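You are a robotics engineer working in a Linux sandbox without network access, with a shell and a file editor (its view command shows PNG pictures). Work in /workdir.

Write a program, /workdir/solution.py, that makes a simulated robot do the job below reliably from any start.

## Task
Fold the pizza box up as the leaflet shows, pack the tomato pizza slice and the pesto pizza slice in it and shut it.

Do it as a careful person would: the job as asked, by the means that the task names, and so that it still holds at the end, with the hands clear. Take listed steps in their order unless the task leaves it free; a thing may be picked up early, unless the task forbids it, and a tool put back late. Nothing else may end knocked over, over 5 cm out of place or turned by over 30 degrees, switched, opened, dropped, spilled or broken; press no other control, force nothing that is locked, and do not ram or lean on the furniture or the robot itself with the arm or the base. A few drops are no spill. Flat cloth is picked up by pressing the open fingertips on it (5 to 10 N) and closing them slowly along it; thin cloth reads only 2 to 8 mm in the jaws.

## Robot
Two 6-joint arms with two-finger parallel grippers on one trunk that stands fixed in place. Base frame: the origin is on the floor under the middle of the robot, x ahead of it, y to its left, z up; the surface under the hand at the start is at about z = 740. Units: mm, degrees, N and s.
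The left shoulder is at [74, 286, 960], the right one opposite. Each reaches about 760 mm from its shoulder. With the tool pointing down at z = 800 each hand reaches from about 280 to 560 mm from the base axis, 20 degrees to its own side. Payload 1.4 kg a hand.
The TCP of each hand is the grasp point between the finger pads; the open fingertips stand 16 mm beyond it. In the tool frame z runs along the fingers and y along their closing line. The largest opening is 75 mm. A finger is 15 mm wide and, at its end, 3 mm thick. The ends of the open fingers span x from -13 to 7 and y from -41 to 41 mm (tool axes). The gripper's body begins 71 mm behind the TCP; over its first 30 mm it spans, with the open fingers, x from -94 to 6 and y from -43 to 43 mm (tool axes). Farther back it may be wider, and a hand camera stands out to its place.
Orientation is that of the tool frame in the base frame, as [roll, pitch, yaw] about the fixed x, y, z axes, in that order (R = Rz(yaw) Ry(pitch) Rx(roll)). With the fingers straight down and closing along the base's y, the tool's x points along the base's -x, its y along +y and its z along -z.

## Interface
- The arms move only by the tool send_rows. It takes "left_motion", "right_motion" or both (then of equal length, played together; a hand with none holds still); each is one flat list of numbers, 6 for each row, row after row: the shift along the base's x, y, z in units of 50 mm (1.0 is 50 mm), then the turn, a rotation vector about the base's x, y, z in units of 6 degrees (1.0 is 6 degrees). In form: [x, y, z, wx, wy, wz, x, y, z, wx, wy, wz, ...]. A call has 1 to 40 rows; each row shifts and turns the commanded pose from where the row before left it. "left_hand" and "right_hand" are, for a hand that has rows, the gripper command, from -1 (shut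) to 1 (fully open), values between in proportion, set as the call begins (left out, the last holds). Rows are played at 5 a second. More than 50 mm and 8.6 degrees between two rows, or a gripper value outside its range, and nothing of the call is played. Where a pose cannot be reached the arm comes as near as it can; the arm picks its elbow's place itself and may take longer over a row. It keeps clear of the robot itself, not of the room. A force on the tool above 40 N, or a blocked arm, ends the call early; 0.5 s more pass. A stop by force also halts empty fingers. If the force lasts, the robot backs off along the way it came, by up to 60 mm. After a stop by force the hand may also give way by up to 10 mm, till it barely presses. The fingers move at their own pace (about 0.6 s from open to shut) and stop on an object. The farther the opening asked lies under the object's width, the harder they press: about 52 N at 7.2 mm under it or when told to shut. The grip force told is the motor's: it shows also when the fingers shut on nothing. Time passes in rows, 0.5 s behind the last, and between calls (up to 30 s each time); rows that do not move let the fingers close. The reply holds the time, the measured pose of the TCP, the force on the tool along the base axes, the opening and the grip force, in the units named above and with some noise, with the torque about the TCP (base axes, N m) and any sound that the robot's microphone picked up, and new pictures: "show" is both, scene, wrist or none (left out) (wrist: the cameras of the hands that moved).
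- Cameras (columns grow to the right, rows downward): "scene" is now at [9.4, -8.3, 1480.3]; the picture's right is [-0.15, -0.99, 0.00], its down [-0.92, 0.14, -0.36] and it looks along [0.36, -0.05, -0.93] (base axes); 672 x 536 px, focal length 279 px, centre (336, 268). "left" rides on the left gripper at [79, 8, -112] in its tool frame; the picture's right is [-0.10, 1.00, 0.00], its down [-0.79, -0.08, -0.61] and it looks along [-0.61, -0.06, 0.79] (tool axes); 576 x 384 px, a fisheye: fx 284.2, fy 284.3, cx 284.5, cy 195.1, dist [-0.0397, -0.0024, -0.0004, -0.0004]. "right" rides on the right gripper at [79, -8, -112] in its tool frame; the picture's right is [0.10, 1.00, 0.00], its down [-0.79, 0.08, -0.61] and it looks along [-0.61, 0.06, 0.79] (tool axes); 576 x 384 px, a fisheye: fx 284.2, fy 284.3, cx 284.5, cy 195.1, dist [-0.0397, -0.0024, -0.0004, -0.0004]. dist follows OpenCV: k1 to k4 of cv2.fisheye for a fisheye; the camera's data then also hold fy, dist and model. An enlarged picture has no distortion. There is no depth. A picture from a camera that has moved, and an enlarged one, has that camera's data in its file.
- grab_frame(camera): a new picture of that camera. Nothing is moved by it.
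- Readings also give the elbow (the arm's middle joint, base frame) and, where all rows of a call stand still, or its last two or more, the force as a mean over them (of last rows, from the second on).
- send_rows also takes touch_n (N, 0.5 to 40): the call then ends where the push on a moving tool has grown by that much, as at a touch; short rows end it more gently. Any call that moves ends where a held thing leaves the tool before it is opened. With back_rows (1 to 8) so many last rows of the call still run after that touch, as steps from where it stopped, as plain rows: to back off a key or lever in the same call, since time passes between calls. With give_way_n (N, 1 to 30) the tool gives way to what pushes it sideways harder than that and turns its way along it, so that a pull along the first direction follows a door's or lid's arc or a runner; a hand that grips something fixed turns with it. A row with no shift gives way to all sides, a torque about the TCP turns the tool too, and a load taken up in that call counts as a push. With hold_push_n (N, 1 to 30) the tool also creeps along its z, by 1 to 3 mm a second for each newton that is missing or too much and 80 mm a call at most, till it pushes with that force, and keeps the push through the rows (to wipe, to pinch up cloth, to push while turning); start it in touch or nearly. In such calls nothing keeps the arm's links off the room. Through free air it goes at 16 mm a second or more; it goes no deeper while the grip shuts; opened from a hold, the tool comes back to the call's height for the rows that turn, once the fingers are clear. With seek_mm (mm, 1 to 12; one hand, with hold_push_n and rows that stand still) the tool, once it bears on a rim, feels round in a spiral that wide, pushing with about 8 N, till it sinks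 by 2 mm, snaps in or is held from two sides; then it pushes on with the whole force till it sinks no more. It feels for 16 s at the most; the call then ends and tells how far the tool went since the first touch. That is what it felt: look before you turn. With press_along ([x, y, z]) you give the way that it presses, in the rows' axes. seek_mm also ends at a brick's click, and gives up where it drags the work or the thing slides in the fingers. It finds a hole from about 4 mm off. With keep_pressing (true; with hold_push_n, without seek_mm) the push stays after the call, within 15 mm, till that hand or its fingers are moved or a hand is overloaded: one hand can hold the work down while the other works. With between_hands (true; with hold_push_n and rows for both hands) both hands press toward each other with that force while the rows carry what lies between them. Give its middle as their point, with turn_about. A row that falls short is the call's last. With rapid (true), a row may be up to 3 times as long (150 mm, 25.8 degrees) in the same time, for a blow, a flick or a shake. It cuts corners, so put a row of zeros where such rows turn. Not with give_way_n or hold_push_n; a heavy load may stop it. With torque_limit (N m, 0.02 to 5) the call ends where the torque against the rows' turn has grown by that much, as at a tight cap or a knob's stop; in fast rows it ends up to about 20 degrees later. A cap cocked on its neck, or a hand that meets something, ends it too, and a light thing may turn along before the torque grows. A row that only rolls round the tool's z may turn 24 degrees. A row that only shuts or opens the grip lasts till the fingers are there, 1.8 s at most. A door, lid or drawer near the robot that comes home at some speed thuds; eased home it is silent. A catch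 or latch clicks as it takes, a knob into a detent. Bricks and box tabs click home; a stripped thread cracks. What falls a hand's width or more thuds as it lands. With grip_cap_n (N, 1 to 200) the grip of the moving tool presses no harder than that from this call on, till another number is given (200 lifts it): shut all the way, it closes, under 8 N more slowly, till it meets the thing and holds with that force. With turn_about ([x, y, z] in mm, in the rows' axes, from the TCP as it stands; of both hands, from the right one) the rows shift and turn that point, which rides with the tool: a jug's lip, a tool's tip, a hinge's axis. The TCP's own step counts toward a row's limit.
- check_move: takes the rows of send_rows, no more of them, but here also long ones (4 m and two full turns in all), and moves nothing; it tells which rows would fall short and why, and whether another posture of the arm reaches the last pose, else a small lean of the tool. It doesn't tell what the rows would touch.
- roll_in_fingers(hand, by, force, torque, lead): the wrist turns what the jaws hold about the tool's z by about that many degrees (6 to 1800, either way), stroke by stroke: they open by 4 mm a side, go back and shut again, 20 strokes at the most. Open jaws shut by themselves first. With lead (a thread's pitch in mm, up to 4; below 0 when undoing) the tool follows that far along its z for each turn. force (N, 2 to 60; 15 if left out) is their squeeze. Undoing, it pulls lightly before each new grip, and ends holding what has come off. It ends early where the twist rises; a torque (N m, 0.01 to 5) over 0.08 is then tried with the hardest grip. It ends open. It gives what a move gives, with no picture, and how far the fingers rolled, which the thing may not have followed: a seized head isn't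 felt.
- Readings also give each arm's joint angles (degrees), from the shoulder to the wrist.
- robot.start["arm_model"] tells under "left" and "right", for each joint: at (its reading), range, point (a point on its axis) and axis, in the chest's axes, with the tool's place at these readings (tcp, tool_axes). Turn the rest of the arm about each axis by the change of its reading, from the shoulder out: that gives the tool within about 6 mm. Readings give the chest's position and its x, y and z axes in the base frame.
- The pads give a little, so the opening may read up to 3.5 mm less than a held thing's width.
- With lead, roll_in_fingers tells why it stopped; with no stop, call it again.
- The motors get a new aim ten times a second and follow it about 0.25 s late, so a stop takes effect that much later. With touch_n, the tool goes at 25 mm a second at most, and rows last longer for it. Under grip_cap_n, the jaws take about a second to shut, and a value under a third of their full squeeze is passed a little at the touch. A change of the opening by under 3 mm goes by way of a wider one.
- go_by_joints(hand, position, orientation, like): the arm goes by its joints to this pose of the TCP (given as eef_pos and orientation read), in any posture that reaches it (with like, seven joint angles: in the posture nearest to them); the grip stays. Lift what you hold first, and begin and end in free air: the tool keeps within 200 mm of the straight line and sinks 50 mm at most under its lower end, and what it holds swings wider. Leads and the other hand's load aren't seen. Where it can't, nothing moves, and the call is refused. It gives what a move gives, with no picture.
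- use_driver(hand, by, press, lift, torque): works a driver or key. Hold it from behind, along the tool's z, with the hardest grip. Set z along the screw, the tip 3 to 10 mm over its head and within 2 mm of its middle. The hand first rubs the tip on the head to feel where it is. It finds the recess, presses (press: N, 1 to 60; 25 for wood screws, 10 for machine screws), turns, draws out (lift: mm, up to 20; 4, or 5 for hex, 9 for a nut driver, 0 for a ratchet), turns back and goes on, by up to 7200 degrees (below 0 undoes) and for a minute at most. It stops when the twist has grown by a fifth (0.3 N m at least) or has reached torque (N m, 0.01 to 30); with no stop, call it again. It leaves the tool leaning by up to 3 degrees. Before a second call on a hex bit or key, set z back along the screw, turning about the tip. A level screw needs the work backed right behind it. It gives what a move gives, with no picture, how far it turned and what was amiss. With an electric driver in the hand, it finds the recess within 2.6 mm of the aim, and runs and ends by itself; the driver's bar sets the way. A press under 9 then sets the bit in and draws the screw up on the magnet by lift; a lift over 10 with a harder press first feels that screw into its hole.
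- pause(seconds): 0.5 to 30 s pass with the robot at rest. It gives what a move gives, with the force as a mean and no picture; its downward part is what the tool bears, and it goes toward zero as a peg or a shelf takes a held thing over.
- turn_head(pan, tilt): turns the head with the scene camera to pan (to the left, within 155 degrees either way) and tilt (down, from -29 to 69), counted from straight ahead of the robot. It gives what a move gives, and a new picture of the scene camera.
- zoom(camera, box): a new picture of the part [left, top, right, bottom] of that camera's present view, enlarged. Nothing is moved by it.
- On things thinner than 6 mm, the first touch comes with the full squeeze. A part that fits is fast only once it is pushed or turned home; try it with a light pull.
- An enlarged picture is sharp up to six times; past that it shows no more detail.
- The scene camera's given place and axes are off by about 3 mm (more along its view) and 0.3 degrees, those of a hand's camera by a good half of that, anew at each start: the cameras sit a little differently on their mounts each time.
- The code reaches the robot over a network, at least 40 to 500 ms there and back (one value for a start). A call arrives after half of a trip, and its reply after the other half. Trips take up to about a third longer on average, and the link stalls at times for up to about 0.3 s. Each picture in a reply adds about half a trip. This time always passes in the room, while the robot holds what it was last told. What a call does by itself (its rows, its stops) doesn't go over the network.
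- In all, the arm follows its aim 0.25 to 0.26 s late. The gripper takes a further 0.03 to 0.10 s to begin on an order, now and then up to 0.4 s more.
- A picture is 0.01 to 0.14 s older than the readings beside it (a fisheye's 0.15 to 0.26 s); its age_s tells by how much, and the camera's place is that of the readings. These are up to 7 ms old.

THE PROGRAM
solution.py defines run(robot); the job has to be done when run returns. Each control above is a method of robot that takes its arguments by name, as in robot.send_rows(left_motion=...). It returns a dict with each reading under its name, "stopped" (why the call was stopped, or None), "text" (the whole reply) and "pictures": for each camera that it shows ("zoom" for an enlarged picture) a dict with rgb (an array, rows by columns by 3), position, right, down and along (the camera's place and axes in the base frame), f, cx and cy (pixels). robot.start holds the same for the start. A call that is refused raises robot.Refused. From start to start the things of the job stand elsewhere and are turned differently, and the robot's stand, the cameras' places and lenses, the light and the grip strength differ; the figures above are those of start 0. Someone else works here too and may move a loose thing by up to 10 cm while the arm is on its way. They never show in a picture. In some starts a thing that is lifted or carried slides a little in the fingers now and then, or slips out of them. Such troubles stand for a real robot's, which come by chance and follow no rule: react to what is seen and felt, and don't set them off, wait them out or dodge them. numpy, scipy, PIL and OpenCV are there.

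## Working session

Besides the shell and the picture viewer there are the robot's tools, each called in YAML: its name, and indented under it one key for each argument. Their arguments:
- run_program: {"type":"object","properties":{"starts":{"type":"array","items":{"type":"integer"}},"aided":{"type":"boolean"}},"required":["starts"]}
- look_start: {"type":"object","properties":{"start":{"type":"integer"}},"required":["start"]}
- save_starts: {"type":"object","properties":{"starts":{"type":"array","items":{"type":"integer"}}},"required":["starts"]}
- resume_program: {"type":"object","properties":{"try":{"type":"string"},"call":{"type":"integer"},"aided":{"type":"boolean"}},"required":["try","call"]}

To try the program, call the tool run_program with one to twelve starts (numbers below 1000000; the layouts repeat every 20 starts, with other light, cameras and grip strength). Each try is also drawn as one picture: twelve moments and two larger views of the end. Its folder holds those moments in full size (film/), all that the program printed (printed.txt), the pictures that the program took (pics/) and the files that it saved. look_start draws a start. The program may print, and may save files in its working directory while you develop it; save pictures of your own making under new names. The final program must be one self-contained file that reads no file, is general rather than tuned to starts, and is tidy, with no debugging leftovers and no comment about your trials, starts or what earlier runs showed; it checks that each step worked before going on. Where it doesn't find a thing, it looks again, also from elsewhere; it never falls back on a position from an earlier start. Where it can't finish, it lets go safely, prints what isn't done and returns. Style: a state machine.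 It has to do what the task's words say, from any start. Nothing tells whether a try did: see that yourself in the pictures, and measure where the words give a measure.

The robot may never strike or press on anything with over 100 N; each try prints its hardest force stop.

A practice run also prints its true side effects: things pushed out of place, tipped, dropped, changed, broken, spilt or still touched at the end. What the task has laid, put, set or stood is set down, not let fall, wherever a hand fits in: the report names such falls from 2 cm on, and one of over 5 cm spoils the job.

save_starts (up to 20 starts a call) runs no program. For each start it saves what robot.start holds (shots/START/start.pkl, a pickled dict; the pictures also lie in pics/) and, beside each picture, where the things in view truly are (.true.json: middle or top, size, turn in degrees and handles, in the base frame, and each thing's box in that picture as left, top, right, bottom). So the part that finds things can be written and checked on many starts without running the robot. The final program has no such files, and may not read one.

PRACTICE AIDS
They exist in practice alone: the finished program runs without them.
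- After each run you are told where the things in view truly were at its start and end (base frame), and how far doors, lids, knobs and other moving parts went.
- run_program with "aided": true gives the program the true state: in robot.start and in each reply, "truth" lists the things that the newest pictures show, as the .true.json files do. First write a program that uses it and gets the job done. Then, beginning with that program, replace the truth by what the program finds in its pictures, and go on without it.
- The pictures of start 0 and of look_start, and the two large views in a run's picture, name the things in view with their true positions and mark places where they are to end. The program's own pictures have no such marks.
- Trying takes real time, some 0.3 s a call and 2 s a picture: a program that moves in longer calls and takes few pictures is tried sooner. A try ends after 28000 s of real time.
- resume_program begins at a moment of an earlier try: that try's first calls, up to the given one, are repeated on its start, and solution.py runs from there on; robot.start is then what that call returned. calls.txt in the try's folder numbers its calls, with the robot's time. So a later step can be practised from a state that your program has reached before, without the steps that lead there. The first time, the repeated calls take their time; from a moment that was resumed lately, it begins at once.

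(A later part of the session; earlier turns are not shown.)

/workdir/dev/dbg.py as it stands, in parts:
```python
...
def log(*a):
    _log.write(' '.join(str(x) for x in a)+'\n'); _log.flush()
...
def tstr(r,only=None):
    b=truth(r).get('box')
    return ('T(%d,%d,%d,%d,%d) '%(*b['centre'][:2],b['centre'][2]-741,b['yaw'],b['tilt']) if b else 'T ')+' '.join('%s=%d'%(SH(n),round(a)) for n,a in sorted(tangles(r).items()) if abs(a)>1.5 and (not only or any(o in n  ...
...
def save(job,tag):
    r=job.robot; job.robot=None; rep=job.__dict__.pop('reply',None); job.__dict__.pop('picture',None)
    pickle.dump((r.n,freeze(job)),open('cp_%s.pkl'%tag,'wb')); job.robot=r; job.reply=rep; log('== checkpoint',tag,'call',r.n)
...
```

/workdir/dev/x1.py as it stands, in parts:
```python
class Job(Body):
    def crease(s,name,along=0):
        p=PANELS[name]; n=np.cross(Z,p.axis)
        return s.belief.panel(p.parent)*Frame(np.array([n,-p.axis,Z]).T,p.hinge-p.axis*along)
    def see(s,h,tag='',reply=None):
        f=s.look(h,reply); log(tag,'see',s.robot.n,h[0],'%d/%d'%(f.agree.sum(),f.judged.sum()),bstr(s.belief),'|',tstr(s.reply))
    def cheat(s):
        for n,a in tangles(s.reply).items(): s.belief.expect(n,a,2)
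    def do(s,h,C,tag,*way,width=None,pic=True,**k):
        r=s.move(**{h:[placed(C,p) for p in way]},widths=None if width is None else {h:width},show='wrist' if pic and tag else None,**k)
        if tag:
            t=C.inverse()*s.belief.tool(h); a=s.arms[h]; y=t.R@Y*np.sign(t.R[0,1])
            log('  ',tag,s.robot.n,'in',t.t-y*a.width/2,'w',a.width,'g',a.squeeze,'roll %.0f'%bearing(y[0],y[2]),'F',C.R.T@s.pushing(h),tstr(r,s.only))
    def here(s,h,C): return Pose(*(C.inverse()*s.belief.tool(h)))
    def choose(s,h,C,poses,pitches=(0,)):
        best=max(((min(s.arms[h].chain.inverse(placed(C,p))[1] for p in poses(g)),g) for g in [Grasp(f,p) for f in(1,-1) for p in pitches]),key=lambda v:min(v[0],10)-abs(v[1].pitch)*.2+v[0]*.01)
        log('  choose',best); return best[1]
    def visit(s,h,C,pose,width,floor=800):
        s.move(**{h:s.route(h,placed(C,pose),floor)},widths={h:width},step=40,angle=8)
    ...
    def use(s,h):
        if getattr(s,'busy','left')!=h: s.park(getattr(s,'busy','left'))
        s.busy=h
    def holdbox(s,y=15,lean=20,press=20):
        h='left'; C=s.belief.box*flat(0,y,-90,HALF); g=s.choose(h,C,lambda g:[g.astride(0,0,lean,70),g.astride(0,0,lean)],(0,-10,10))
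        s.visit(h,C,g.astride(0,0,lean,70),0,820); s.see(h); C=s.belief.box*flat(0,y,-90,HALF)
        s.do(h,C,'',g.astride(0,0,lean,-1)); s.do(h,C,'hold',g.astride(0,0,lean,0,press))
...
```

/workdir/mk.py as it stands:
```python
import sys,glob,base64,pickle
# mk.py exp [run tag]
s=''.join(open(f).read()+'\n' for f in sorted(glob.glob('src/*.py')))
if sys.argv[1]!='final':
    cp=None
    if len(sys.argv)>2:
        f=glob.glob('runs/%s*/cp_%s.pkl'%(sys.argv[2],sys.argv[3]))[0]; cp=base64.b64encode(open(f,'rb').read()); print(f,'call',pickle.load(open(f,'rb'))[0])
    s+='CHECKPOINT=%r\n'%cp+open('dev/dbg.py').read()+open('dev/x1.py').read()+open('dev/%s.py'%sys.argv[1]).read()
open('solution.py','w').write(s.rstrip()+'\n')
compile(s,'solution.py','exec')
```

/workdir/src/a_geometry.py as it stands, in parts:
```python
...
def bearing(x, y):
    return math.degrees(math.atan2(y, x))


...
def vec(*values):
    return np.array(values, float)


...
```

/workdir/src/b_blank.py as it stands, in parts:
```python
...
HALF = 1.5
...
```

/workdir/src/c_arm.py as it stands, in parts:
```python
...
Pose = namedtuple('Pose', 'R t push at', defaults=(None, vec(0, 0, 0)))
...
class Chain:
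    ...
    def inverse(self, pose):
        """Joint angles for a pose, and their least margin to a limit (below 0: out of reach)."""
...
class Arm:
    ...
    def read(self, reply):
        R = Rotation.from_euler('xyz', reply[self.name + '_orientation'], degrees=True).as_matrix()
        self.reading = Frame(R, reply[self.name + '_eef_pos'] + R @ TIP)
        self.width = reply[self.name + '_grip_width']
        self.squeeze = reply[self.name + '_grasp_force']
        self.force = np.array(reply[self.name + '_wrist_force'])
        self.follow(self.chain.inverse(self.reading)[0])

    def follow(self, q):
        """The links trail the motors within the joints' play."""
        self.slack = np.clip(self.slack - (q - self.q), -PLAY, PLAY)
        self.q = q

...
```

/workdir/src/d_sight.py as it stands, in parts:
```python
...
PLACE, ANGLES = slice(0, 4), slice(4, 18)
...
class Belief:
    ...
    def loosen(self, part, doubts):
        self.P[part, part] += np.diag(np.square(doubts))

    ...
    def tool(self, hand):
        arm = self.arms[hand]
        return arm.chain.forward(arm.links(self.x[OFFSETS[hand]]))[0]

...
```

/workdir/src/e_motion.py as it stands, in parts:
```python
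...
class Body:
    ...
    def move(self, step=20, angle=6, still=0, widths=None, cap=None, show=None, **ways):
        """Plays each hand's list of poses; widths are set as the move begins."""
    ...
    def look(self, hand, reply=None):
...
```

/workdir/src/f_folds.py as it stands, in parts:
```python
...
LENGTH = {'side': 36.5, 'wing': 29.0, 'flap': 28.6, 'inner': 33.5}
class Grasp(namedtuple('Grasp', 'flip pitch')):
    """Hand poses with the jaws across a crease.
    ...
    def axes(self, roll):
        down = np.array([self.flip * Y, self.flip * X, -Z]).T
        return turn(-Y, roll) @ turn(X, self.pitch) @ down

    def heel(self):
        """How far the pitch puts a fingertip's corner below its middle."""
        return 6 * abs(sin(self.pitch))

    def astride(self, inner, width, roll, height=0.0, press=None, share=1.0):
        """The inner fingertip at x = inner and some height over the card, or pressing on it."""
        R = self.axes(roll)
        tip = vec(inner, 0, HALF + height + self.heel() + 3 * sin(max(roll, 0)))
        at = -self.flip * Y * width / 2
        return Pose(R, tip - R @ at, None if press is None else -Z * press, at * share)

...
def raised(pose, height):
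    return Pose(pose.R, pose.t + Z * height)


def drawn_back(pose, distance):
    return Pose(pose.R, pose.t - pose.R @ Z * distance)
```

run_program:
  starts: [6,13,2,17]
  aided: true

```text
start 6: the program ran to its end; ended at 134 s after 86 calls; force stops 0; side effects: pizza lid is still touched; picture: runs/039_start6/film.png
truly, at the start (base frame, mm): pizza box middle [356.0, 120.0, 741.0], turned 1.0 degrees; tomato pizza slice middle [458.0, -245.0, 763.0], turned -113.0 degrees; pizza box inside top [356.0, 122.0, 743.0], turned 1.0 degrees; pesto pizza slice middle [547.0, -290.0, 763.0], turned -120.0 degrees; pizza box lid flap middle [352.0, 421.0, 741.0], turned to 0.0 degrees (shut 90.0, open 0.0); pizza box lid middle [353.0, 326.0, 741.0], turned to 0.0 degrees (shut 90.0, open 0.0); pizza box right lid wing middle [444.0, 330.0, 741.0], turned to 0.0 degrees (shut 90.0, open 0.0); pizza box left lid wing middle [262.0, 327.0, 741.0], turned to 0.0 degrees (shut 90.0, open 0.0); slim beaker middle [400.0, -790.0, 796.0], turned -90.0 degrees; pizza box back wall middle [354.0, 226.0, 741.0], turned to -0.0 degrees (shut 90.0, open 0.0); pizza box right back ear middle [454.0, 226.0, 741.0], turned to 0.0 degrees (shut 90.0, open 0.0); beaker ring middle [256.0, -839.0, 748.0], turned -82.0 degrees; pizza box left back ear middle [255.0, 223.0, 741.0], turned to 0.0 degrees (shut 90.0, open 0.0); spacer tube middle [430.0, -900.0, 790.0], turned -90.0 degrees; leaflet middle [656.0, 231.0, 873.0], turned -80.0 degrees; serving board middle [502.0, -267.0, 746.0], turned -116.0 degrees
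truly, at the end (base frame, mm): pizza box middle [351.0, 126.0, 742.0], turned 1.0 degrees; tomato pizza slice middle [458.0, -245.0, 763.0], turned -113.0 degrees; pizza box inside top [351.0, 128.0, 743.0], turned 1.0 degrees; pesto pizza slice middle [547.0, -290.0, 763.0], turned -120.0 degrees; pizza box right lid wing middle [439.0, 335.0, 742.0], turned to 3.9 degrees (shut 90.0, open 0.0); pizza box lid middle [348.0, 331.0, 741.0], turned to 0.1 degrees (shut 90.0, open 0.0); pizza box right back ear middle [448.0, 232.0, 750.0], turned to 0.2 degrees (shut 90.0, open 0.0); pizza box lid flap middle [347.0, 427.0, 742.0], turned to 0.2 degrees (shut 90.0, open 0.0); pizza box back wall middle [350.0, 231.0, 742.0], turned to -0.1 degrees (shut 90.0, open 0.0); pizza box left lid wing middle [258.0, 333.0, 742.0], turned to 0.3 degrees (shut 90.0, open 0.0); pizza box left back ear middle [252.0, 229.0, 750.0], turned to 0.8 degrees (shut 90.0, open 0.0); pizza box right side middle [449.0, 127.0, 750.0], turned to 25.6 degrees (shut 90.0, open 0.0); pizza box left side middle [253.0, 125.0, 750.0], turned to 26.4 degrees (shut 90.0, open 0.0); leaflet middle [656.0, 231.0, 873.0], turned -80.0 degrees; slim beaker middle [400.0, -790.0, 796.0], turned -90.0 degrees; pizza box right front ear middle [450.0, 21.0, 749.0], turned to -0.0 degrees (shut 90.0, open 0.0)
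truly, parts that move: pizza box lid flap turns from 90 (shut) to 0 (open) degrees: 0 at the start, 0 to 0.2 on the way, 0.2 at the end; pizza box lid turns from 90 (shut) to 0 (open) degrees: 0 at the start, -0.2 to 0.1 on the way, 0.1 at the end; pizza box right lid wing turns from 90 (shut) to 0 (open) degrees: 0 at the start, 0 to 4.1 on the way, 3.9 at the end; pizza box left lid wing turns from 90 (shut) to 0 (open) degrees: 0 at the start, 0 to 0.3 on the way, 0.3 at the end; pizza box back wall turns from 90 (shut) to 0 (open) degrees: -0 at the start, -0.2 to 0.3 on the way, -0.1 at the end; pizza box right back ear turns from 90 (shut) to 0 (open) degrees: 0 at the start, 0 to 0.2 on the way, 0.2 at the end; pizza box left back ear turns from 90 (shut) to 0 (open) degrees: 0 at the start, 0 to 0.8 on the way, 0.8 at the end; pizza box right side turns from 90 (shut) to 0 (open) degrees: 0 at the start, 0 to 59.5 on the way, 25.6 at the end

start 13: the program ran to its end; ended at 152 s after 90 calls; force stops 0; side effects: none; picture: runs/039_start13/film.png
truly, at the start (base frame, mm): pizza box middle [392.0, 174.0, 741.0], turned 14.0 degrees; tomato pizza slice middle [507.0, -149.0, 763.0], turned 128.0 degrees; pizza box inside top [392.0, 176.0, 743.0], turned 14.0 degrees; pesto pizza slice middle [425.0, -206.0, 763.0], turned 121.0 degrees; pizza box left side middle [295.0, 150.0, 741.0], turned to 0.0 degrees (shut 90.0, open 0.0); pizza box back wall middle [367.0, 276.0, 741.0], turned to -0.0 degrees (shut 90.0, open 0.0); pizza box left back ear middle [270.0, 251.0, 741.0], turned to 0.0 degrees (shut 90.0, open 0.0); pizza box right side middle [489.0, 198.0, 741.0], turned to 0.0 degrees (shut 90.0, open 0.0); pizza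 box right back ear middle [464.0, 299.0, 741.0], turned to 0.0 degrees (shut 90.0, open 0.0); pizza box front wall middle [417.0, 72.0, 741.0], turned to -0.0 degrees (shut 90.0, open 0.0); pizza box left front ear middle [321.0, 47.0, 741.0], turned to 0.0 degrees (shut 90.0, open 0.0); pizza box lid middle [343.0, 373.0, 741.0], turned to 0.0 degrees (shut 90.0, open 0.0); pizza box left lid wing middle [254.0, 354.0, 741.0], turned to 0.0 degrees (shut 90.0, open 0.0); pizza box wall top middle [423.0, 50.0, 741.0], turned to 0.0 degrees (shut 90.0, open 0.0); pizza box inner wall middle [428.0, 30.0, 741.0], turned to 0.0 degrees (shut 90.0, open 0.0); pizza box right front ear middle [515.0, 95.0, 741.0], turned to 0.0 degrees (shut 90.0, open 0.0)
truly, at the end (base frame, mm): pizza box middle [374.0, 168.0, 742.0], turned 15.0 degrees; tomato pizza slice middle [507.0, -149.0, 763.0], turned 128.0 degrees; pizza box inside top [373.0, 169.0, 743.0], turned 15.0 degrees; pesto pizza slice middle [425.0, -206.0, 763.0], turned 121.0 degrees; pizza box left lid wing middle [231.0, 344.0, 742.0], turned to 0.1 degrees (shut 90.0, open 0.0); pizza box lid middle [320.0, 366.0, 741.0], turned to 0.0 degrees (shut 90.0, open 0.0); pizza box left back ear middle [251.0, 243.0, 749.0], turned to 0.4 degrees (shut 90.0, open 0.0); pizza box lid flap middle [295.0, 458.0, 742.0], turned to 0.5 degrees (shut 90.0, open 0.0); pizza box back wall middle [346.0, 269.0, 742.0], turned to -0.0 degrees (shut 90.0, open 0.0); pizza box right lid wing middle [407.0, 392.0, 742.0], turned to 2.0 degrees (shut 90.0, open 0.0); pizza box right back ear middle [442.0, 294.0, 745.0], turned to 0.6 degrees (shut 90.0, open 0.0); pizza box left side middle [278.0, 142.0, 749.0], turned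 to 24.1 degrees (shut 90.0, open 0.0); pizza box right side middle [470.0, 194.0, 744.0], turned to 9.1 degrees (shut 90.0, open 0.0); pizza box left front ear middle [307.0, 40.0, 749.0], turned to 0.5 degrees (shut 90.0, open 0.0); pizza box front wall middle [401.0, 66.0, 742.0], turned to 0.0 degrees (shut 90.0, open 0.0); pizza box wall top middle [407.0, 45.0, 742.0], turned to 5.8 degrees (shut 90.0, open 0.0)
truly, parts that move: pizza box left side turns from 90 (shut) to 0 (open) degrees: 0 at the start, 0 to 48 on the way, 24.1 at the end; pizza box back wall turns from 90 (shut) to 0 (open) degrees: -0 at the start, -0.3 to 0.2 on the way, -0 at the end; pizza box left back ear turns from 90 (shut) to 0 (open) degrees: 0 at the start, 0 to 0.4 on the way, 0.4 at the end; pizza box right side turns from 90 (shut) to 0 (open) degrees: 0 at the start, 0 to 9.1 on the way, 9.1 at the end; pizza box right back ear turns from 90 (shut) to 0 (open) degrees: 0 at the start, 0 to 0.6 on the way, 0.6 at the end; pizza box front wall turns from 90 (shut) to 0 (open) degrees: -0 at the start, -0 to 0.4 on the way, 0 at the end; pizza box left front ear turns from 90 (shut) to 0 (open) degrees: 0 at the start, 0 to 0.6 on the way, 0.5 at the end; pizza box lid turns from 90 (shut) to 0 (open) degrees: 0 at the start, -0.2 to 0.2 on the way, 0 at the end

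start 2: the program ran to its end; ended at 44 s after 31 calls; force stops 1, the hardest at 40 N; side effects: pizza is still touched; pizza left side is still touched; picture: runs/039_start2/film.png
truly, at the start (base frame, mm): pizza box middle [384.0, 166.0, 741.0], turned 21.0 degrees; tomato pizza slice middle [326.0, -122.0, 763.0], turned 117.0 degrees; pizza box inside top [383.0, 168.0, 743.0], turned 21.0 degrees; pesto pizza slice middle [234.0, -162.0, 763.0], turned 110.0 degrees; serving board middle [280.0, -142.0, 746.0], turned 114.0 degrees; pizza box back wall middle [347.0, 265.0, 741.0], turned to -0.0 degrees (shut 90.0, open 0.0); pizza box left side middle [290.0, 131.0, 741.0], turned to 0.0 degrees (shut 90.0, open 0.0); pizza box left back ear middle [254.0, 229.0, 741.0], turned to 0.0 degrees (shut 90.0, open 0.0); pizza box left front ear middle [327.0, 32.0, 741.0], turned to 0.0 degrees (shut 90.0, open 0.0); pizza box right side middle [478.0, 201.0, 741.0], turned to 0.0 degrees (shut 90.0, open 0.0); pizza box right back ear middle [441.0, 299.0, 741.0], turned to 0.0 degrees (shut 90.0, open 0.0); pizza box front wall middle [421.0, 67.0, 741.0], turned to -0.0 degrees (shut 90.0, open 0.0); pizza box lid middle [312.0, 358.0, 741.0], turned to 0.0 degrees (shut 90.0, open 0.0); pizza box wall top middle [428.0, 47.0, 741.0], turned to 0.0 degrees (shut 90.0, open 0.0); pizza box inner wall middle [436.0, 27.0, 741.0], turned to 0.0 degrees (shut 90.0, open 0.0); pizza box left lid wing middle [226.0, 329.0, 741.0], turned to 0.0 degrees (shut 90.0, open 0.0)
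truly, at the end (base frame, mm): pizza box middle [379.0, 163.0, 741.0], turned 20.0 degrees; tomato pizza slice middle [326.0, -122.0, 763.0], turned 117.0 degrees; pizza box inside top [378.0, 165.0, 743.0], turned 20.0 degrees; pesto pizza slice middle [234.0, -162.0, 763.0], turned 110.0 degrees; pizza box left side middle [285.0, 129.0, 742.0], turned to 0.1 degrees (shut 90.0, open 0.0); pizza box left back ear middle [249.0, 227.0, 742.0], turned to 0.2 degrees (shut 90.0, open 0.0); pizza box left front ear middle [321.0, 29.0, 742.0], turned to 0.1 degrees (shut 90.0, open 0.0); pizza box back wall middle [342.0, 262.0, 742.0], turned to 0.0 degrees (shut 90.0, open 0.0); pizza box front wall middle [415.0, 64.0, 742.0], turned to 0.2 degrees (shut 90.0, open 0.0); pizza box wall top middle [422.0, 44.0, 742.0], turned to -0.0 degrees (shut 90.0, open 0.0); pizza box inner wall middle [430.0, 24.0, 742.0], turned to -0.0 degrees (shut 90.0, open 0.0); pizza box right side middle [471.0, 197.0, 750.0], turned to 27.6 degrees (shut 90.0, open 0.0); pizza box left lid wing middle [222.0, 327.0, 742.0], turned to 0.0 degrees (shut 90.0, open 0.0); pizza box right back ear middle [434.0, 295.0, 750.0], turned to 0.1 degrees (shut 90.0, open 0.0); serving board middle [280.0, -142.0, 746.0], turned 114.0 degrees; pizza box right front ear middle [507.0, 97.0, 750.0], turned to 0.0 degrees (shut 90.0, open 0.0)
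truly, parts that move: pizza box back wall turns from 90 (shut) to 0 (open) degrees: -0 at the start, -0 to 0.1 on the way, 0 at the end; pizza box left side turns from 90 (shut) to 0 (open) degrees: 0 at the start, 0 to 0.2 on the way, 0.1 at the end; pizza box left back ear turns from 90 (shut) to 0 (open) degrees: 0 at the start, 0 to 0.2 on the way, 0.2 at the end; pizza box left front ear turns from 90 (shut) to 0 (open) degrees: 0 at the start, 0 to 0.1 on the way, 0.1 at the end; pizza box right side turns from 90 (shut) to 0 (open) degrees: 0 at the start, 0 to 62.4 on the way, 27.6 at the end; pizza box right back ear turns from 90 (shut) to 0 (open) degrees: 0 at the start, 0 to 0.1 on the way, 0.1 at the end; pizza box front wall turns from 90 (shut) to 0 (open) degrees: -0 at the start, -0 to 0.2 on the way, 0.2 at the end; pizza box lid turns from 90 (shut) to 0 (open) degrees: 0 at the start, -0.1 to 0 on the way, -0.1 at the end

start 17: the program ran to its end; ended at 119 s after 76 calls; force stops 1, the hardest at 40 N; side effects: pizza lid is still touched; picture: runs/039_start17/film.png
truly, at the start (base frame, mm): pizza box middle [401.0, 150.0, 741.0], turned -3.0 degrees; tomato pizza slice middle [472.0, -193.0, 763.0], turned 101.0 degrees; pizza box inside top [401.0, 151.0, 743.0], turned -3.0 degrees; pesto pizza slice middle [373.0, -207.0, 763.0], turned 94.0 degrees; pizza box left side middle [301.0, 156.0, 741.0], turned to 0.0 degrees (shut 90.0, open 0.0); pizza box left back ear middle [307.0, 260.0, 741.0], turned to 0.0 degrees (shut 90.0, open 0.0); pizza box back wall middle [407.0, 255.0, 741.0], turned to -0.0 degrees (shut 90.0, open 0.0); pizza box left front ear middle [295.0, 50.0, 741.0], turned to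 0.0 degrees (shut 90.0, open 0.0); slim beaker middle [450.0, -690.0, 796.0], turned -90.0 degrees; pizza box front wall middle [395.0, 45.0, 741.0], turned to -0.0 degrees (shut 90.0, open 0.0); pizza box left lid wing middle [322.0, 363.0, 741.0], turned to 0.0 degrees (shut 90.0, open 0.0); pizza box right side middle [501.0, 144.0, 741.0], turned to 0.0 degrees (shut 90.0, open 0.0); pizza box lid middle [413.0, 355.0, 741.0], turned to 0.0 degrees (shut 90.0, open 0.0); pizza box right back ear middle [507.0, 248.0, 741.0], turned to 0.0 degrees (shut 90.0, open 0.0); pizza box wall top middle [393.0, 23.0, 741.0], turned to 0.0 degrees (shut 90.0, open 0.0); pizza box inner wall middle [392.0, 1.0, 741.0], turned to 0.0 degrees (shut 90.0, open 0.0)
truly, at the end (base frame, mm): pizza box middle [392.0, 158.0, 742.0], turned -4.0 degrees; tomato pizza slice middle [472.0, -193.0, 763.0], turned 101.0 degrees; pizza box inside top [392.0, 160.0, 743.0], turned -4.0 degrees; pesto pizza slice middle [373.0, -207.0, 763.0], turned 94.0 degrees; pizza box right lid wing middle [498.0, 359.0, 742.0], turned to 1.0 degrees (shut 90.0, open 0.0); pizza box lid middle [407.0, 363.0, 741.0], turned to 0.1 degrees (shut 90.0, open 0.0); pizza box right back ear middle [499.0, 255.0, 742.0], turned to 0.6 degrees (shut 90.0, open 0.0); pizza box lid flap middle [414.0, 458.0, 742.0], turned to 0.4 degrees (shut 90.0, open 0.0); pizza box back wall middle [400.0, 263.0, 742.0], turned to -0.1 degrees (shut 90.0, open 0.0); pizza box left lid wing middle [316.0, 372.0, 742.0], turned to 0.0 degrees (shut 90.0, open 0.0); leaflet middle [659.0, 374.0, 873.0], turned -84.0 degrees; pizza box left back ear middle [300.0, 270.0, 744.0], turned to 0.6 degrees (shut 90.0, open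 0.0); pizza box right side middle [492.0, 151.0, 742.0], turned to 0.6 degrees (shut 90.0, open 0.0); slim beaker middle [450.0, -690.0, 796.0], turned -90.0 degrees; pizza box left side middle [292.0, 166.0, 744.0], turned to 8.2 degrees (shut 90.0, open 0.0); beaker ring middle [307.0, -739.0, 748.0], turned -82.0 degrees
truly, parts that move: pizza box left side turns from 90 (shut) to 0 (open) degrees: 0 at the start, 0 to 8.2 on the way, 8.2 at the end; pizza box left back ear turns from 90 (shut) to 0 (open) degrees: 0 at the start, 0 to 0.6 on the way, 0.6 at the end; pizza box back wall turns from 90 (shut) to 0 (open) degrees: -0 at the start, -0.3 to 0.1 on the way, -0.1 at the end; pizza box left front ear turns from 90 (shut) to 0 (open) degrees: 0 at the start, 0 to 0.8 on the way, 0.8 at the end; pizza box front wall turns from 90 (shut) to 0 (open) degrees: -0 at the start, -0 to 0.5 on the way, 0 at the end; pizza box left lid wing turns from 90 (shut) to 0 (open) degrees: 0 at the start, 0 to 0 on the way, 0 at the end; pizza box right side turns from 90 (shut) to 0 (open) degrees: 0 at the start, 0 to 1.8 on the way, 0.6 at the end; pizza box lid turns from 90 (shut) to 0 (open) degrees: 0 at the start, -0.2 to 0.1 on the way, 0.1 at the end
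```

```bash
cd /workdir; ./L 4 | grep -v choose | sed -e 's/in \[[^]]*\]//; s/T([^)]*)//; s/F \[[^]]*\]//' | tr -s ' ' | tr '\n' '|' | sed 's/|---/\n---/g; s/|===/\n===/g'
```

```text
=== runs/039_start13| NOTE 1 taken
--- side+ P 5 S 18 roll 14 rate 6| shut 8 w 54.6 g 3.7 roll -2 | roll 10 w 40.2 g 0.1 roll 13 | REST 
--- side+ P 5 S 18 roll 25 rate 6| shut 18 w 57.4 g 5.4 roll -2 | roll 20 w 35.5 g 0.0 roll 23 side+=9| REST side+=9
--- side- P 5 S 18 roll 14 rate 6| shut 30 w 69.5 g 7.5 roll -2 | roll 32 w 55.0 g 0.1 roll 13 side-=6| REST side-=6
--- side- P 5 S 18 roll 25 rate 6| shut 40 w 66.6 g 9.0 roll -2 side-=6| roll 42 w 52.6 g 2.6 roll 25 side-=48| REST side-=24
--- inner P 5 S 18 roll 14 rate 6| shut 52 w 70.5 g 7.1 roll -3 | roll 54 w 68.1 g 11.6 roll 12 inner=15 top=16| REST 
--- inner P 5 S 18 roll 25 rate 6| shut 62 w 70.1 g 4.3 roll -4 | roll 64 w 54.5 g 0.1 roll 22 top=6| REST top=6
--- wing+ P 5 S 18 roll 14 rate 6| shut 74 w 66.8 g 7.0 roll -4 | roll 76 w 51.7 g 0.1 roll 11 | REST 
--- wing+ P 5 S 18 roll 25 rate 6| shut 84 w 67.5 g 10.4 roll -4 | roll 86 w 50.0 g 0.1 roll 20 wing+=2| REST wing+=2
--- wing- P 5 S 18 roll 14 rate 6| NOTE 90 left hand out of reach, approached as far as the arm can: row 7 (row 7: the arm would meet the robot's body; short by 6.0 mm and 0.0 degrees)|TROUBLE the arm fell short of a pose
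=== runs/039_start17| NOTE 1 taken
--- side+ P 5 S 40 roll 20 rate 8.5| shut 8 w 65.8 g 4.2 roll -3 | roll 10 w 35.2 g 0.0 roll 18 | REST 
--- side+ P 5 S 18 roll 25 rate 6| shut 18 w 68.1 g 3.8 roll -3 | roll 20 w 49.5 g 0.1 roll 22 | REST 
--- side- P 5 S 40 roll 20 rate 8.5| shut 30 w 66.0 g 5.1 roll -2 | roll 32 w 34.7 g 0.0 roll 19 | REST 
--- side- P 5 S 18 roll 25 rate 6| shut 40 w 64.1 g 5.0 roll -2 | roll 42 w 50.3 g 0.0 roll 24 side-=8| REST side-=8
--- inner P 5 S 40 roll 20 rate 8.5| shut 52 w 65.5 g 9.9 roll -4 | roll 54 w 37.7 g 0.1 roll 18 | REST 
--- inner P 5 S 18 roll 25 rate 6| shut 62 w 64.9 g 0.0 roll -4 | roll 64 w 56.1 g 8.2 roll 23 inner=15 top=33| REST top=10
--- wing+ P 5 S 40 roll 20 rate 8.5| shut 74 w 64.7 g 9.0 roll -3 | NOTE 76 stopped in row 2 (left hand): the force on the tool passed its limit at 40 N (the readings are from after the stop); the commanded pose is now the measured one|TROUBLE the arm stopped: stopped in row 2 (left hand): the force on the tool passed its limit at 40 N (the readings are from after the stop); the commanded pose is now the measured one
=== runs/039_start2| NOTE 1 taken
--- side+ P 5 S 18 roll 20 rate 8.5| shut 8 w 70.5 g 8.4 roll -4 | roll 10 w 60.6 g 0.0 roll 18 side+=11| REST side+=11
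--- side+ P 5 S 18 roll 25 rate 6| shut 18 w 67.3 g 7.7 roll -3 side+=11| roll 20 w 56.4 g 6.6 roll 23 side+=62| REST side+=28
--- side- P 5 S 18 roll 20 rate 8.5| shut 30 w 69.9 g 4.7 roll -1 | NOTE 31 stopped in row 1 (left hand): the force on the tool passed its limit at 40 N (the readings are from after the stop); the commanded pose is now the measured one|TROUBLE the arm stopped: stopped in row 1 (left hand): the force on the tool passed its limit at 40 N (the readings are from after the stop); the commanded pose is now the measured one
=== runs/039_start6| NOTE 1 taken
--- side+ P 0 S 18 roll 14 rate 6| shut 8 w 64.1 g 10.3 roll -3 | roll 10 w 59.4 g 10.7 roll 14 side+=30| REST side+=10
--- side+ P 5 S 18 roll 25 rate 6| shut 18 w 63.6 g 6.0 roll -3 side+=10| roll 20 w 54.9 g 8.2 roll 23 side+=60| REST side+=26
--- side- P 0 S 18 roll 14 rate 6| shut 30 w 67.5 g 8.3 roll -1 | roll 32 w 64.8 g 14.7 roll 14 side-=30| REST side-=9
--- side- P 5 S 18 roll 25 rate 6| shut 40 w 69.8 g 3.6 roll -1 side-=9| roll 42 w 50.3 g 0.6 roll 24 side-=51| REST side-=26
--- inner P 0 S 18 roll 14 rate 6| shut 52 w 69.2 g 3.9 roll -3 | roll 54 w 58.5 g 0.1 roll 13 | REST 
--- inner P 5 S 18 roll 25 rate 6| shut 62 w 66.8 g 6.3 roll -3 | roll 64 w 56.0 g 0.1 roll 24 top=10| REST top=10
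--- wing+ P 0 S 18 roll 14 rate 6| shut 74 w 64.2 g 8.4 roll -2 | roll 76 w 49.2 g 0.0 roll 14 | REST 
--- wing+ P 5 S 18 roll 25 rate 6| shut 84 w 61.4 g 14.6 roll -3 | NOTE 86 stopped in row 4 (left hand): the arm was blocked (hand on something outside); the commanded pose is now the measured one|TROUBLE the arm stopped: stopped in row 4 (left hand): the arm was blocked (hand on something outside); the commanded pose is now the measured one|
```

```bash
cd /workdir; cat > dev/y2.py <<'E'
def lift(s,h,name,P=0,S=6,N=15,along=0,rep=0,inc=2,r0=-3.5):
    s.only=[name] if name!='inner' else ['inner','top']; L=LENGTH[name.strip('+-')]; C=s.crease(name,along); d=70-L; out='%s P%d S%.1f N%d:'%(name,P,S,N)
    if not rep:
        g=s.g=s.choose(h,C,lambda g:[g.astride(-d,75,-3,55),g.astride(-d,75,20)],(0,-10,10))
        s.visit(h,C,g.astride(-d,75,-3,55),75,790); s.look(h); C=s.crease(name,along)
    g=s.g; a=s.arms[h]
    def at(w,r,n,share,p): return g.astride(-d,w,r,0,n,share)._replace(push=vec(-p,0,-n))
    s.do(h,C,'',g.astride(-d,75,r0,8)); s.look(h); C=s.crease(name,along)
    s.do(h,C,'',g.astride(-d,75,r0,-1),step=3); s.do(h,C,'',at(75,r0,N,.5,0),step=4)
    s.do(h,C,'',at(70,r0,N,.6,0),width=40,cap=S,still=4)
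    out+=' w%.1f g%.1f'%(a.width,a.squeeze)
    for r in np.arange(-1,22,inc):
        s.do(h,C,'',at(a.width,r,N,1.1,P)); t=C.inverse()*s.belief.tool(h); y=t.R@Y*np.sign(t.R[0,1])
        out+=' | %.0f w%.1f g%.0f'%(bearing(y[0],y[2]),a.width,a.squeeze)
        if a.squeeze<1 and a.width<45: break
    s.do(h,C,'',at(75,r,6,1,0),width=75,still=1,step=4)
    p=s.here(h,C); s.do(h,C,'',raised(p,4),raised(p,12),g.astride(-d,75,-3,25),step=12); s.belief.loosen(PLACE,[5,5,2,0]); r=s.move(show='wrist',**{h:[]}); s.cheat(); s.look(h,r); log(out,'   REST',tstr(r,s.only))
def main(j):
    for name,S in [('side+',4),('side-',6),('inner',5),('wing+',5),('flap',7),('wing-',6)]:
        try: lift(j,'left',name,S=S); lift(j,'left',name,S=S+1.9,rep=1)
        except Trouble as e:
            log('TROUBLE',e)
            if 'reach' not in str(e): break
E
python3 mk.py y2
```

```text
(no output)
```

run_program:
  starts: [17]
  aided: true

```text
start 17: the program ran to its end; ended at 239 s after 154 calls; force stops 0; side effects: none; picture: runs/040_start17/film.png
truly, at the start (base frame, mm): pizza box middle [401.0, 150.0, 741.0], turned -3.0 degrees; tomato pizza slice middle [472.0, -193.0, 763.0], turned 101.0 degrees; pizza box inside top [401.0, 151.0, 743.0], turned -3.0 degrees; pesto pizza slice middle [373.0, -207.0, 763.0], turned 94.0 degrees; pizza box left side middle [301.0, 156.0, 741.0], turned to 0.0 degrees (shut 90.0, open 0.0); pizza box left back ear middle [307.0, 260.0, 741.0], turned to 0.0 degrees (shut 90.0, open 0.0); pizza box back wall middle [407.0, 255.0, 741.0], turned to -0.0 degrees (shut 90.0, open 0.0); pizza box left front ear middle [295.0, 50.0, 741.0], turned to 0.0 degrees (shut 90.0, open 0.0); slim beaker middle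 [450.0, -690.0, 796.0], turned -90.0 degrees; pizza box front wall middle [395.0, 45.0, 741.0], turned to -0.0 degrees (shut 90.0, open 0.0); pizza box left lid wing middle [322.0, 363.0, 741.0], turned to 0.0 degrees (shut 90.0, open 0.0); pizza box right side middle [501.0, 144.0, 741.0], turned to 0.0 degrees (shut 90.0, open 0.0); pizza box lid middle [413.0, 355.0, 741.0], turned to 0.0 degrees (shut 90.0, open 0.0); pizza box right back ear middle [507.0, 248.0, 741.0], turned to 0.0 degrees (shut 90.0, open 0.0); pizza box wall top middle [393.0, 23.0, 741.0], turned to 0.0 degrees (shut 90.0, open 0.0); pizza box inner wall middle [392.0, 1.0, 741.0], turned to 0.0 degrees (shut 90.0, open 0.0)
truly, at the end (base frame, mm): pizza box middle [391.0, 155.0, 742.0], turned -3.0 degrees; tomato pizza slice middle [472.0, -193.0, 763.0], turned 101.0 degrees; pizza box inside top [391.0, 156.0, 743.0], turned -3.0 degrees; pesto pizza slice middle [373.0, -207.0, 763.0], turned 94.0 degrees; pizza box left lid wing middle [311.0, 367.0, 742.0], turned to 1.2 degrees (shut 90.0, open 0.0); pizza box lid middle [402.0, 360.0, 741.0], turned to 0.1 degrees (shut 90.0, open 0.0); pizza box left back ear middle [297.0, 264.0, 742.0], turned to 0.3 degrees (shut 90.0, open 0.0); pizza box lid flap middle [407.0, 455.0, 742.0], turned to 0.3 degrees (shut 90.0, open 0.0); pizza box back wall middle [397.0, 260.0, 742.0], turned to -0.1 degrees (shut 90.0, open 0.0); pizza box right lid wing middle [493.0, 357.0, 742.0], turned to 0.6 degrees (shut 90.0, open 0.0); pizza box right back ear middle [496.0, 254.0, 742.0], turned to 0.4 degrees (shut 90.0, open 0.0); pizza box left side middle [291.0, 160.0, 742.0], turned to 0.2 degrees (shut 90.0, open 0.0); slim beaker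 middle [450.0, -690.0, 796.0], turned -90.0 degrees; pizza box right side middle [491.0, 149.0, 742.0], turned to 0.3 degrees (shut 90.0, open 0.0); beaker ring middle [307.0, -739.0, 748.0], turned -82.0 degrees; pizza box left front ear middle [286.0, 54.0, 742.0], turned to 0.1 degrees (shut 90.0, open 0.0)
truly, parts that move: pizza box left side turns from 90 (shut) to 0 (open) degrees: 0 at the start, 0 to 8.4 on the way, 0.2 at the end; pizza box left back ear turns from 90 (shut) to 0 (open) degrees: 0 at the start, 0 to 0.3 on the way, 0.3 at the end; pizza box back wall turns from 90 (shut) to 0 (open) degrees: -0 at the start, -0.2 to 0.1 on the way, -0.1 at the end; pizza box left front ear turns from 90 (shut) to 0 (open) degrees: 0 at the start, 0 to 0.1 on the way, 0.1 at the end; pizza box front wall turns from 90 (shut) to 0 (open) degrees: -0 at the start, -0 to 0.3 on the way, 0 at the end; pizza box left lid wing turns from 90 (shut) to 0 (open) degrees: 0 at the start, 0 to 5.8 on the way, 1.2 at the end; pizza box right side turns from 90 (shut) to 0 (open) degrees: 0 at the start, 0 to 8.3 on the way, 0.3 at the end; pizza box lid turns from 90 (shut) to 0 (open) degrees: 0 at the start, -0.1 to 0.1 on the way, 0.1 at the end
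```

```bash
cd /workdir; sh L | grep -v choose
```

```text
=== runs/040_start17
  NOTE 1 taken
side+ P0 S4.0 N15: w65.5 g2.9 | -0 w56.3 g3 | 1 w39.6 g0    REST T(401,149,0,-3,0) 
side+ P0 S5.9 N15: w63.5 g8.4 | -0 w63.4 g8 | 2 w63.5 g7 | 3 w48.8 g0 | 5 w39.9 g0    REST T(402,148,0,-3,0) 
side- P0 S6.0 N15: w64.1 g4.6 | 1 w63.7 g4 | 1 w39.1 g0    REST T(398,148,0,-4,0) 
side- P0 S7.9 N15: w62.6 g7.4 | 1 w62.2 g7 | 2 w62.2 g6 | 4 w58.8 g0 | 6 w43.3 g0    REST T(394,147,0,-4,0) 
inner P0 S5.0 N15: w69.5 g6.5 | -2 w69.4 g7 | 0 w69.2 g5 | 2 w69.2 g5 | 4 w69.1 g4 | 6 w68.2 g0 | 7 w42.3 g0    REST T(394,146,1,-4,0) 
inner P0 S6.9 N15: w66.3 g7.8 | -0 w66.1 g7 | 1 w66.0 g6 | 3 w65.6 g6 | 5 w65.8 g5 | 7 w45.2 g0 | 9 w38.8 g0    REST T(395,146,1,-4,0) 
wing+ P0 S5.0 N15: w60.7 g7.1 | 0 w60.4 g7 | 1 w46.8 g0 | 4 w40.7 g0    REST T(394,146,1,-4,0) 
wing+ P0 S6.9 N15: w61.3 g6.9 | -0 w61.2 g6 | 0 w39.1 g0    REST T(394,147,1,-4,0) 
flap P0 S7.0 N15: w67.9 g8.0 | -1 w67.9 g7 | 1 w67.9 g7 | 4 w62.5 g0 | 5 w45.4 g0 | 7 w39.4 g0    REST T(395,151,1,-4,0) 
flap P0 S8.9 N15: w68.8 g9.3 | -1 w68.7 g9 | 1 w68.5 g8 | 3 w68.3 g6 | 5 w55.4 g0 | 7 w39.8 g0    REST T(396,153,1,-4,0) 
wing- P0 S6.0 N15: w61.9 g7.4 | 1 w61.7 g8 | 2 w51.1 g0 | 5 w39.4 g0    REST T(394,154,1,-3,0) 
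wing- P0 S7.9 N15: w64.3 g6.5 | 1 w64.0 g5 | 2 w54.3 g0 | 4 w38.7 g0    REST T(391,155,1,-3,0) 
```

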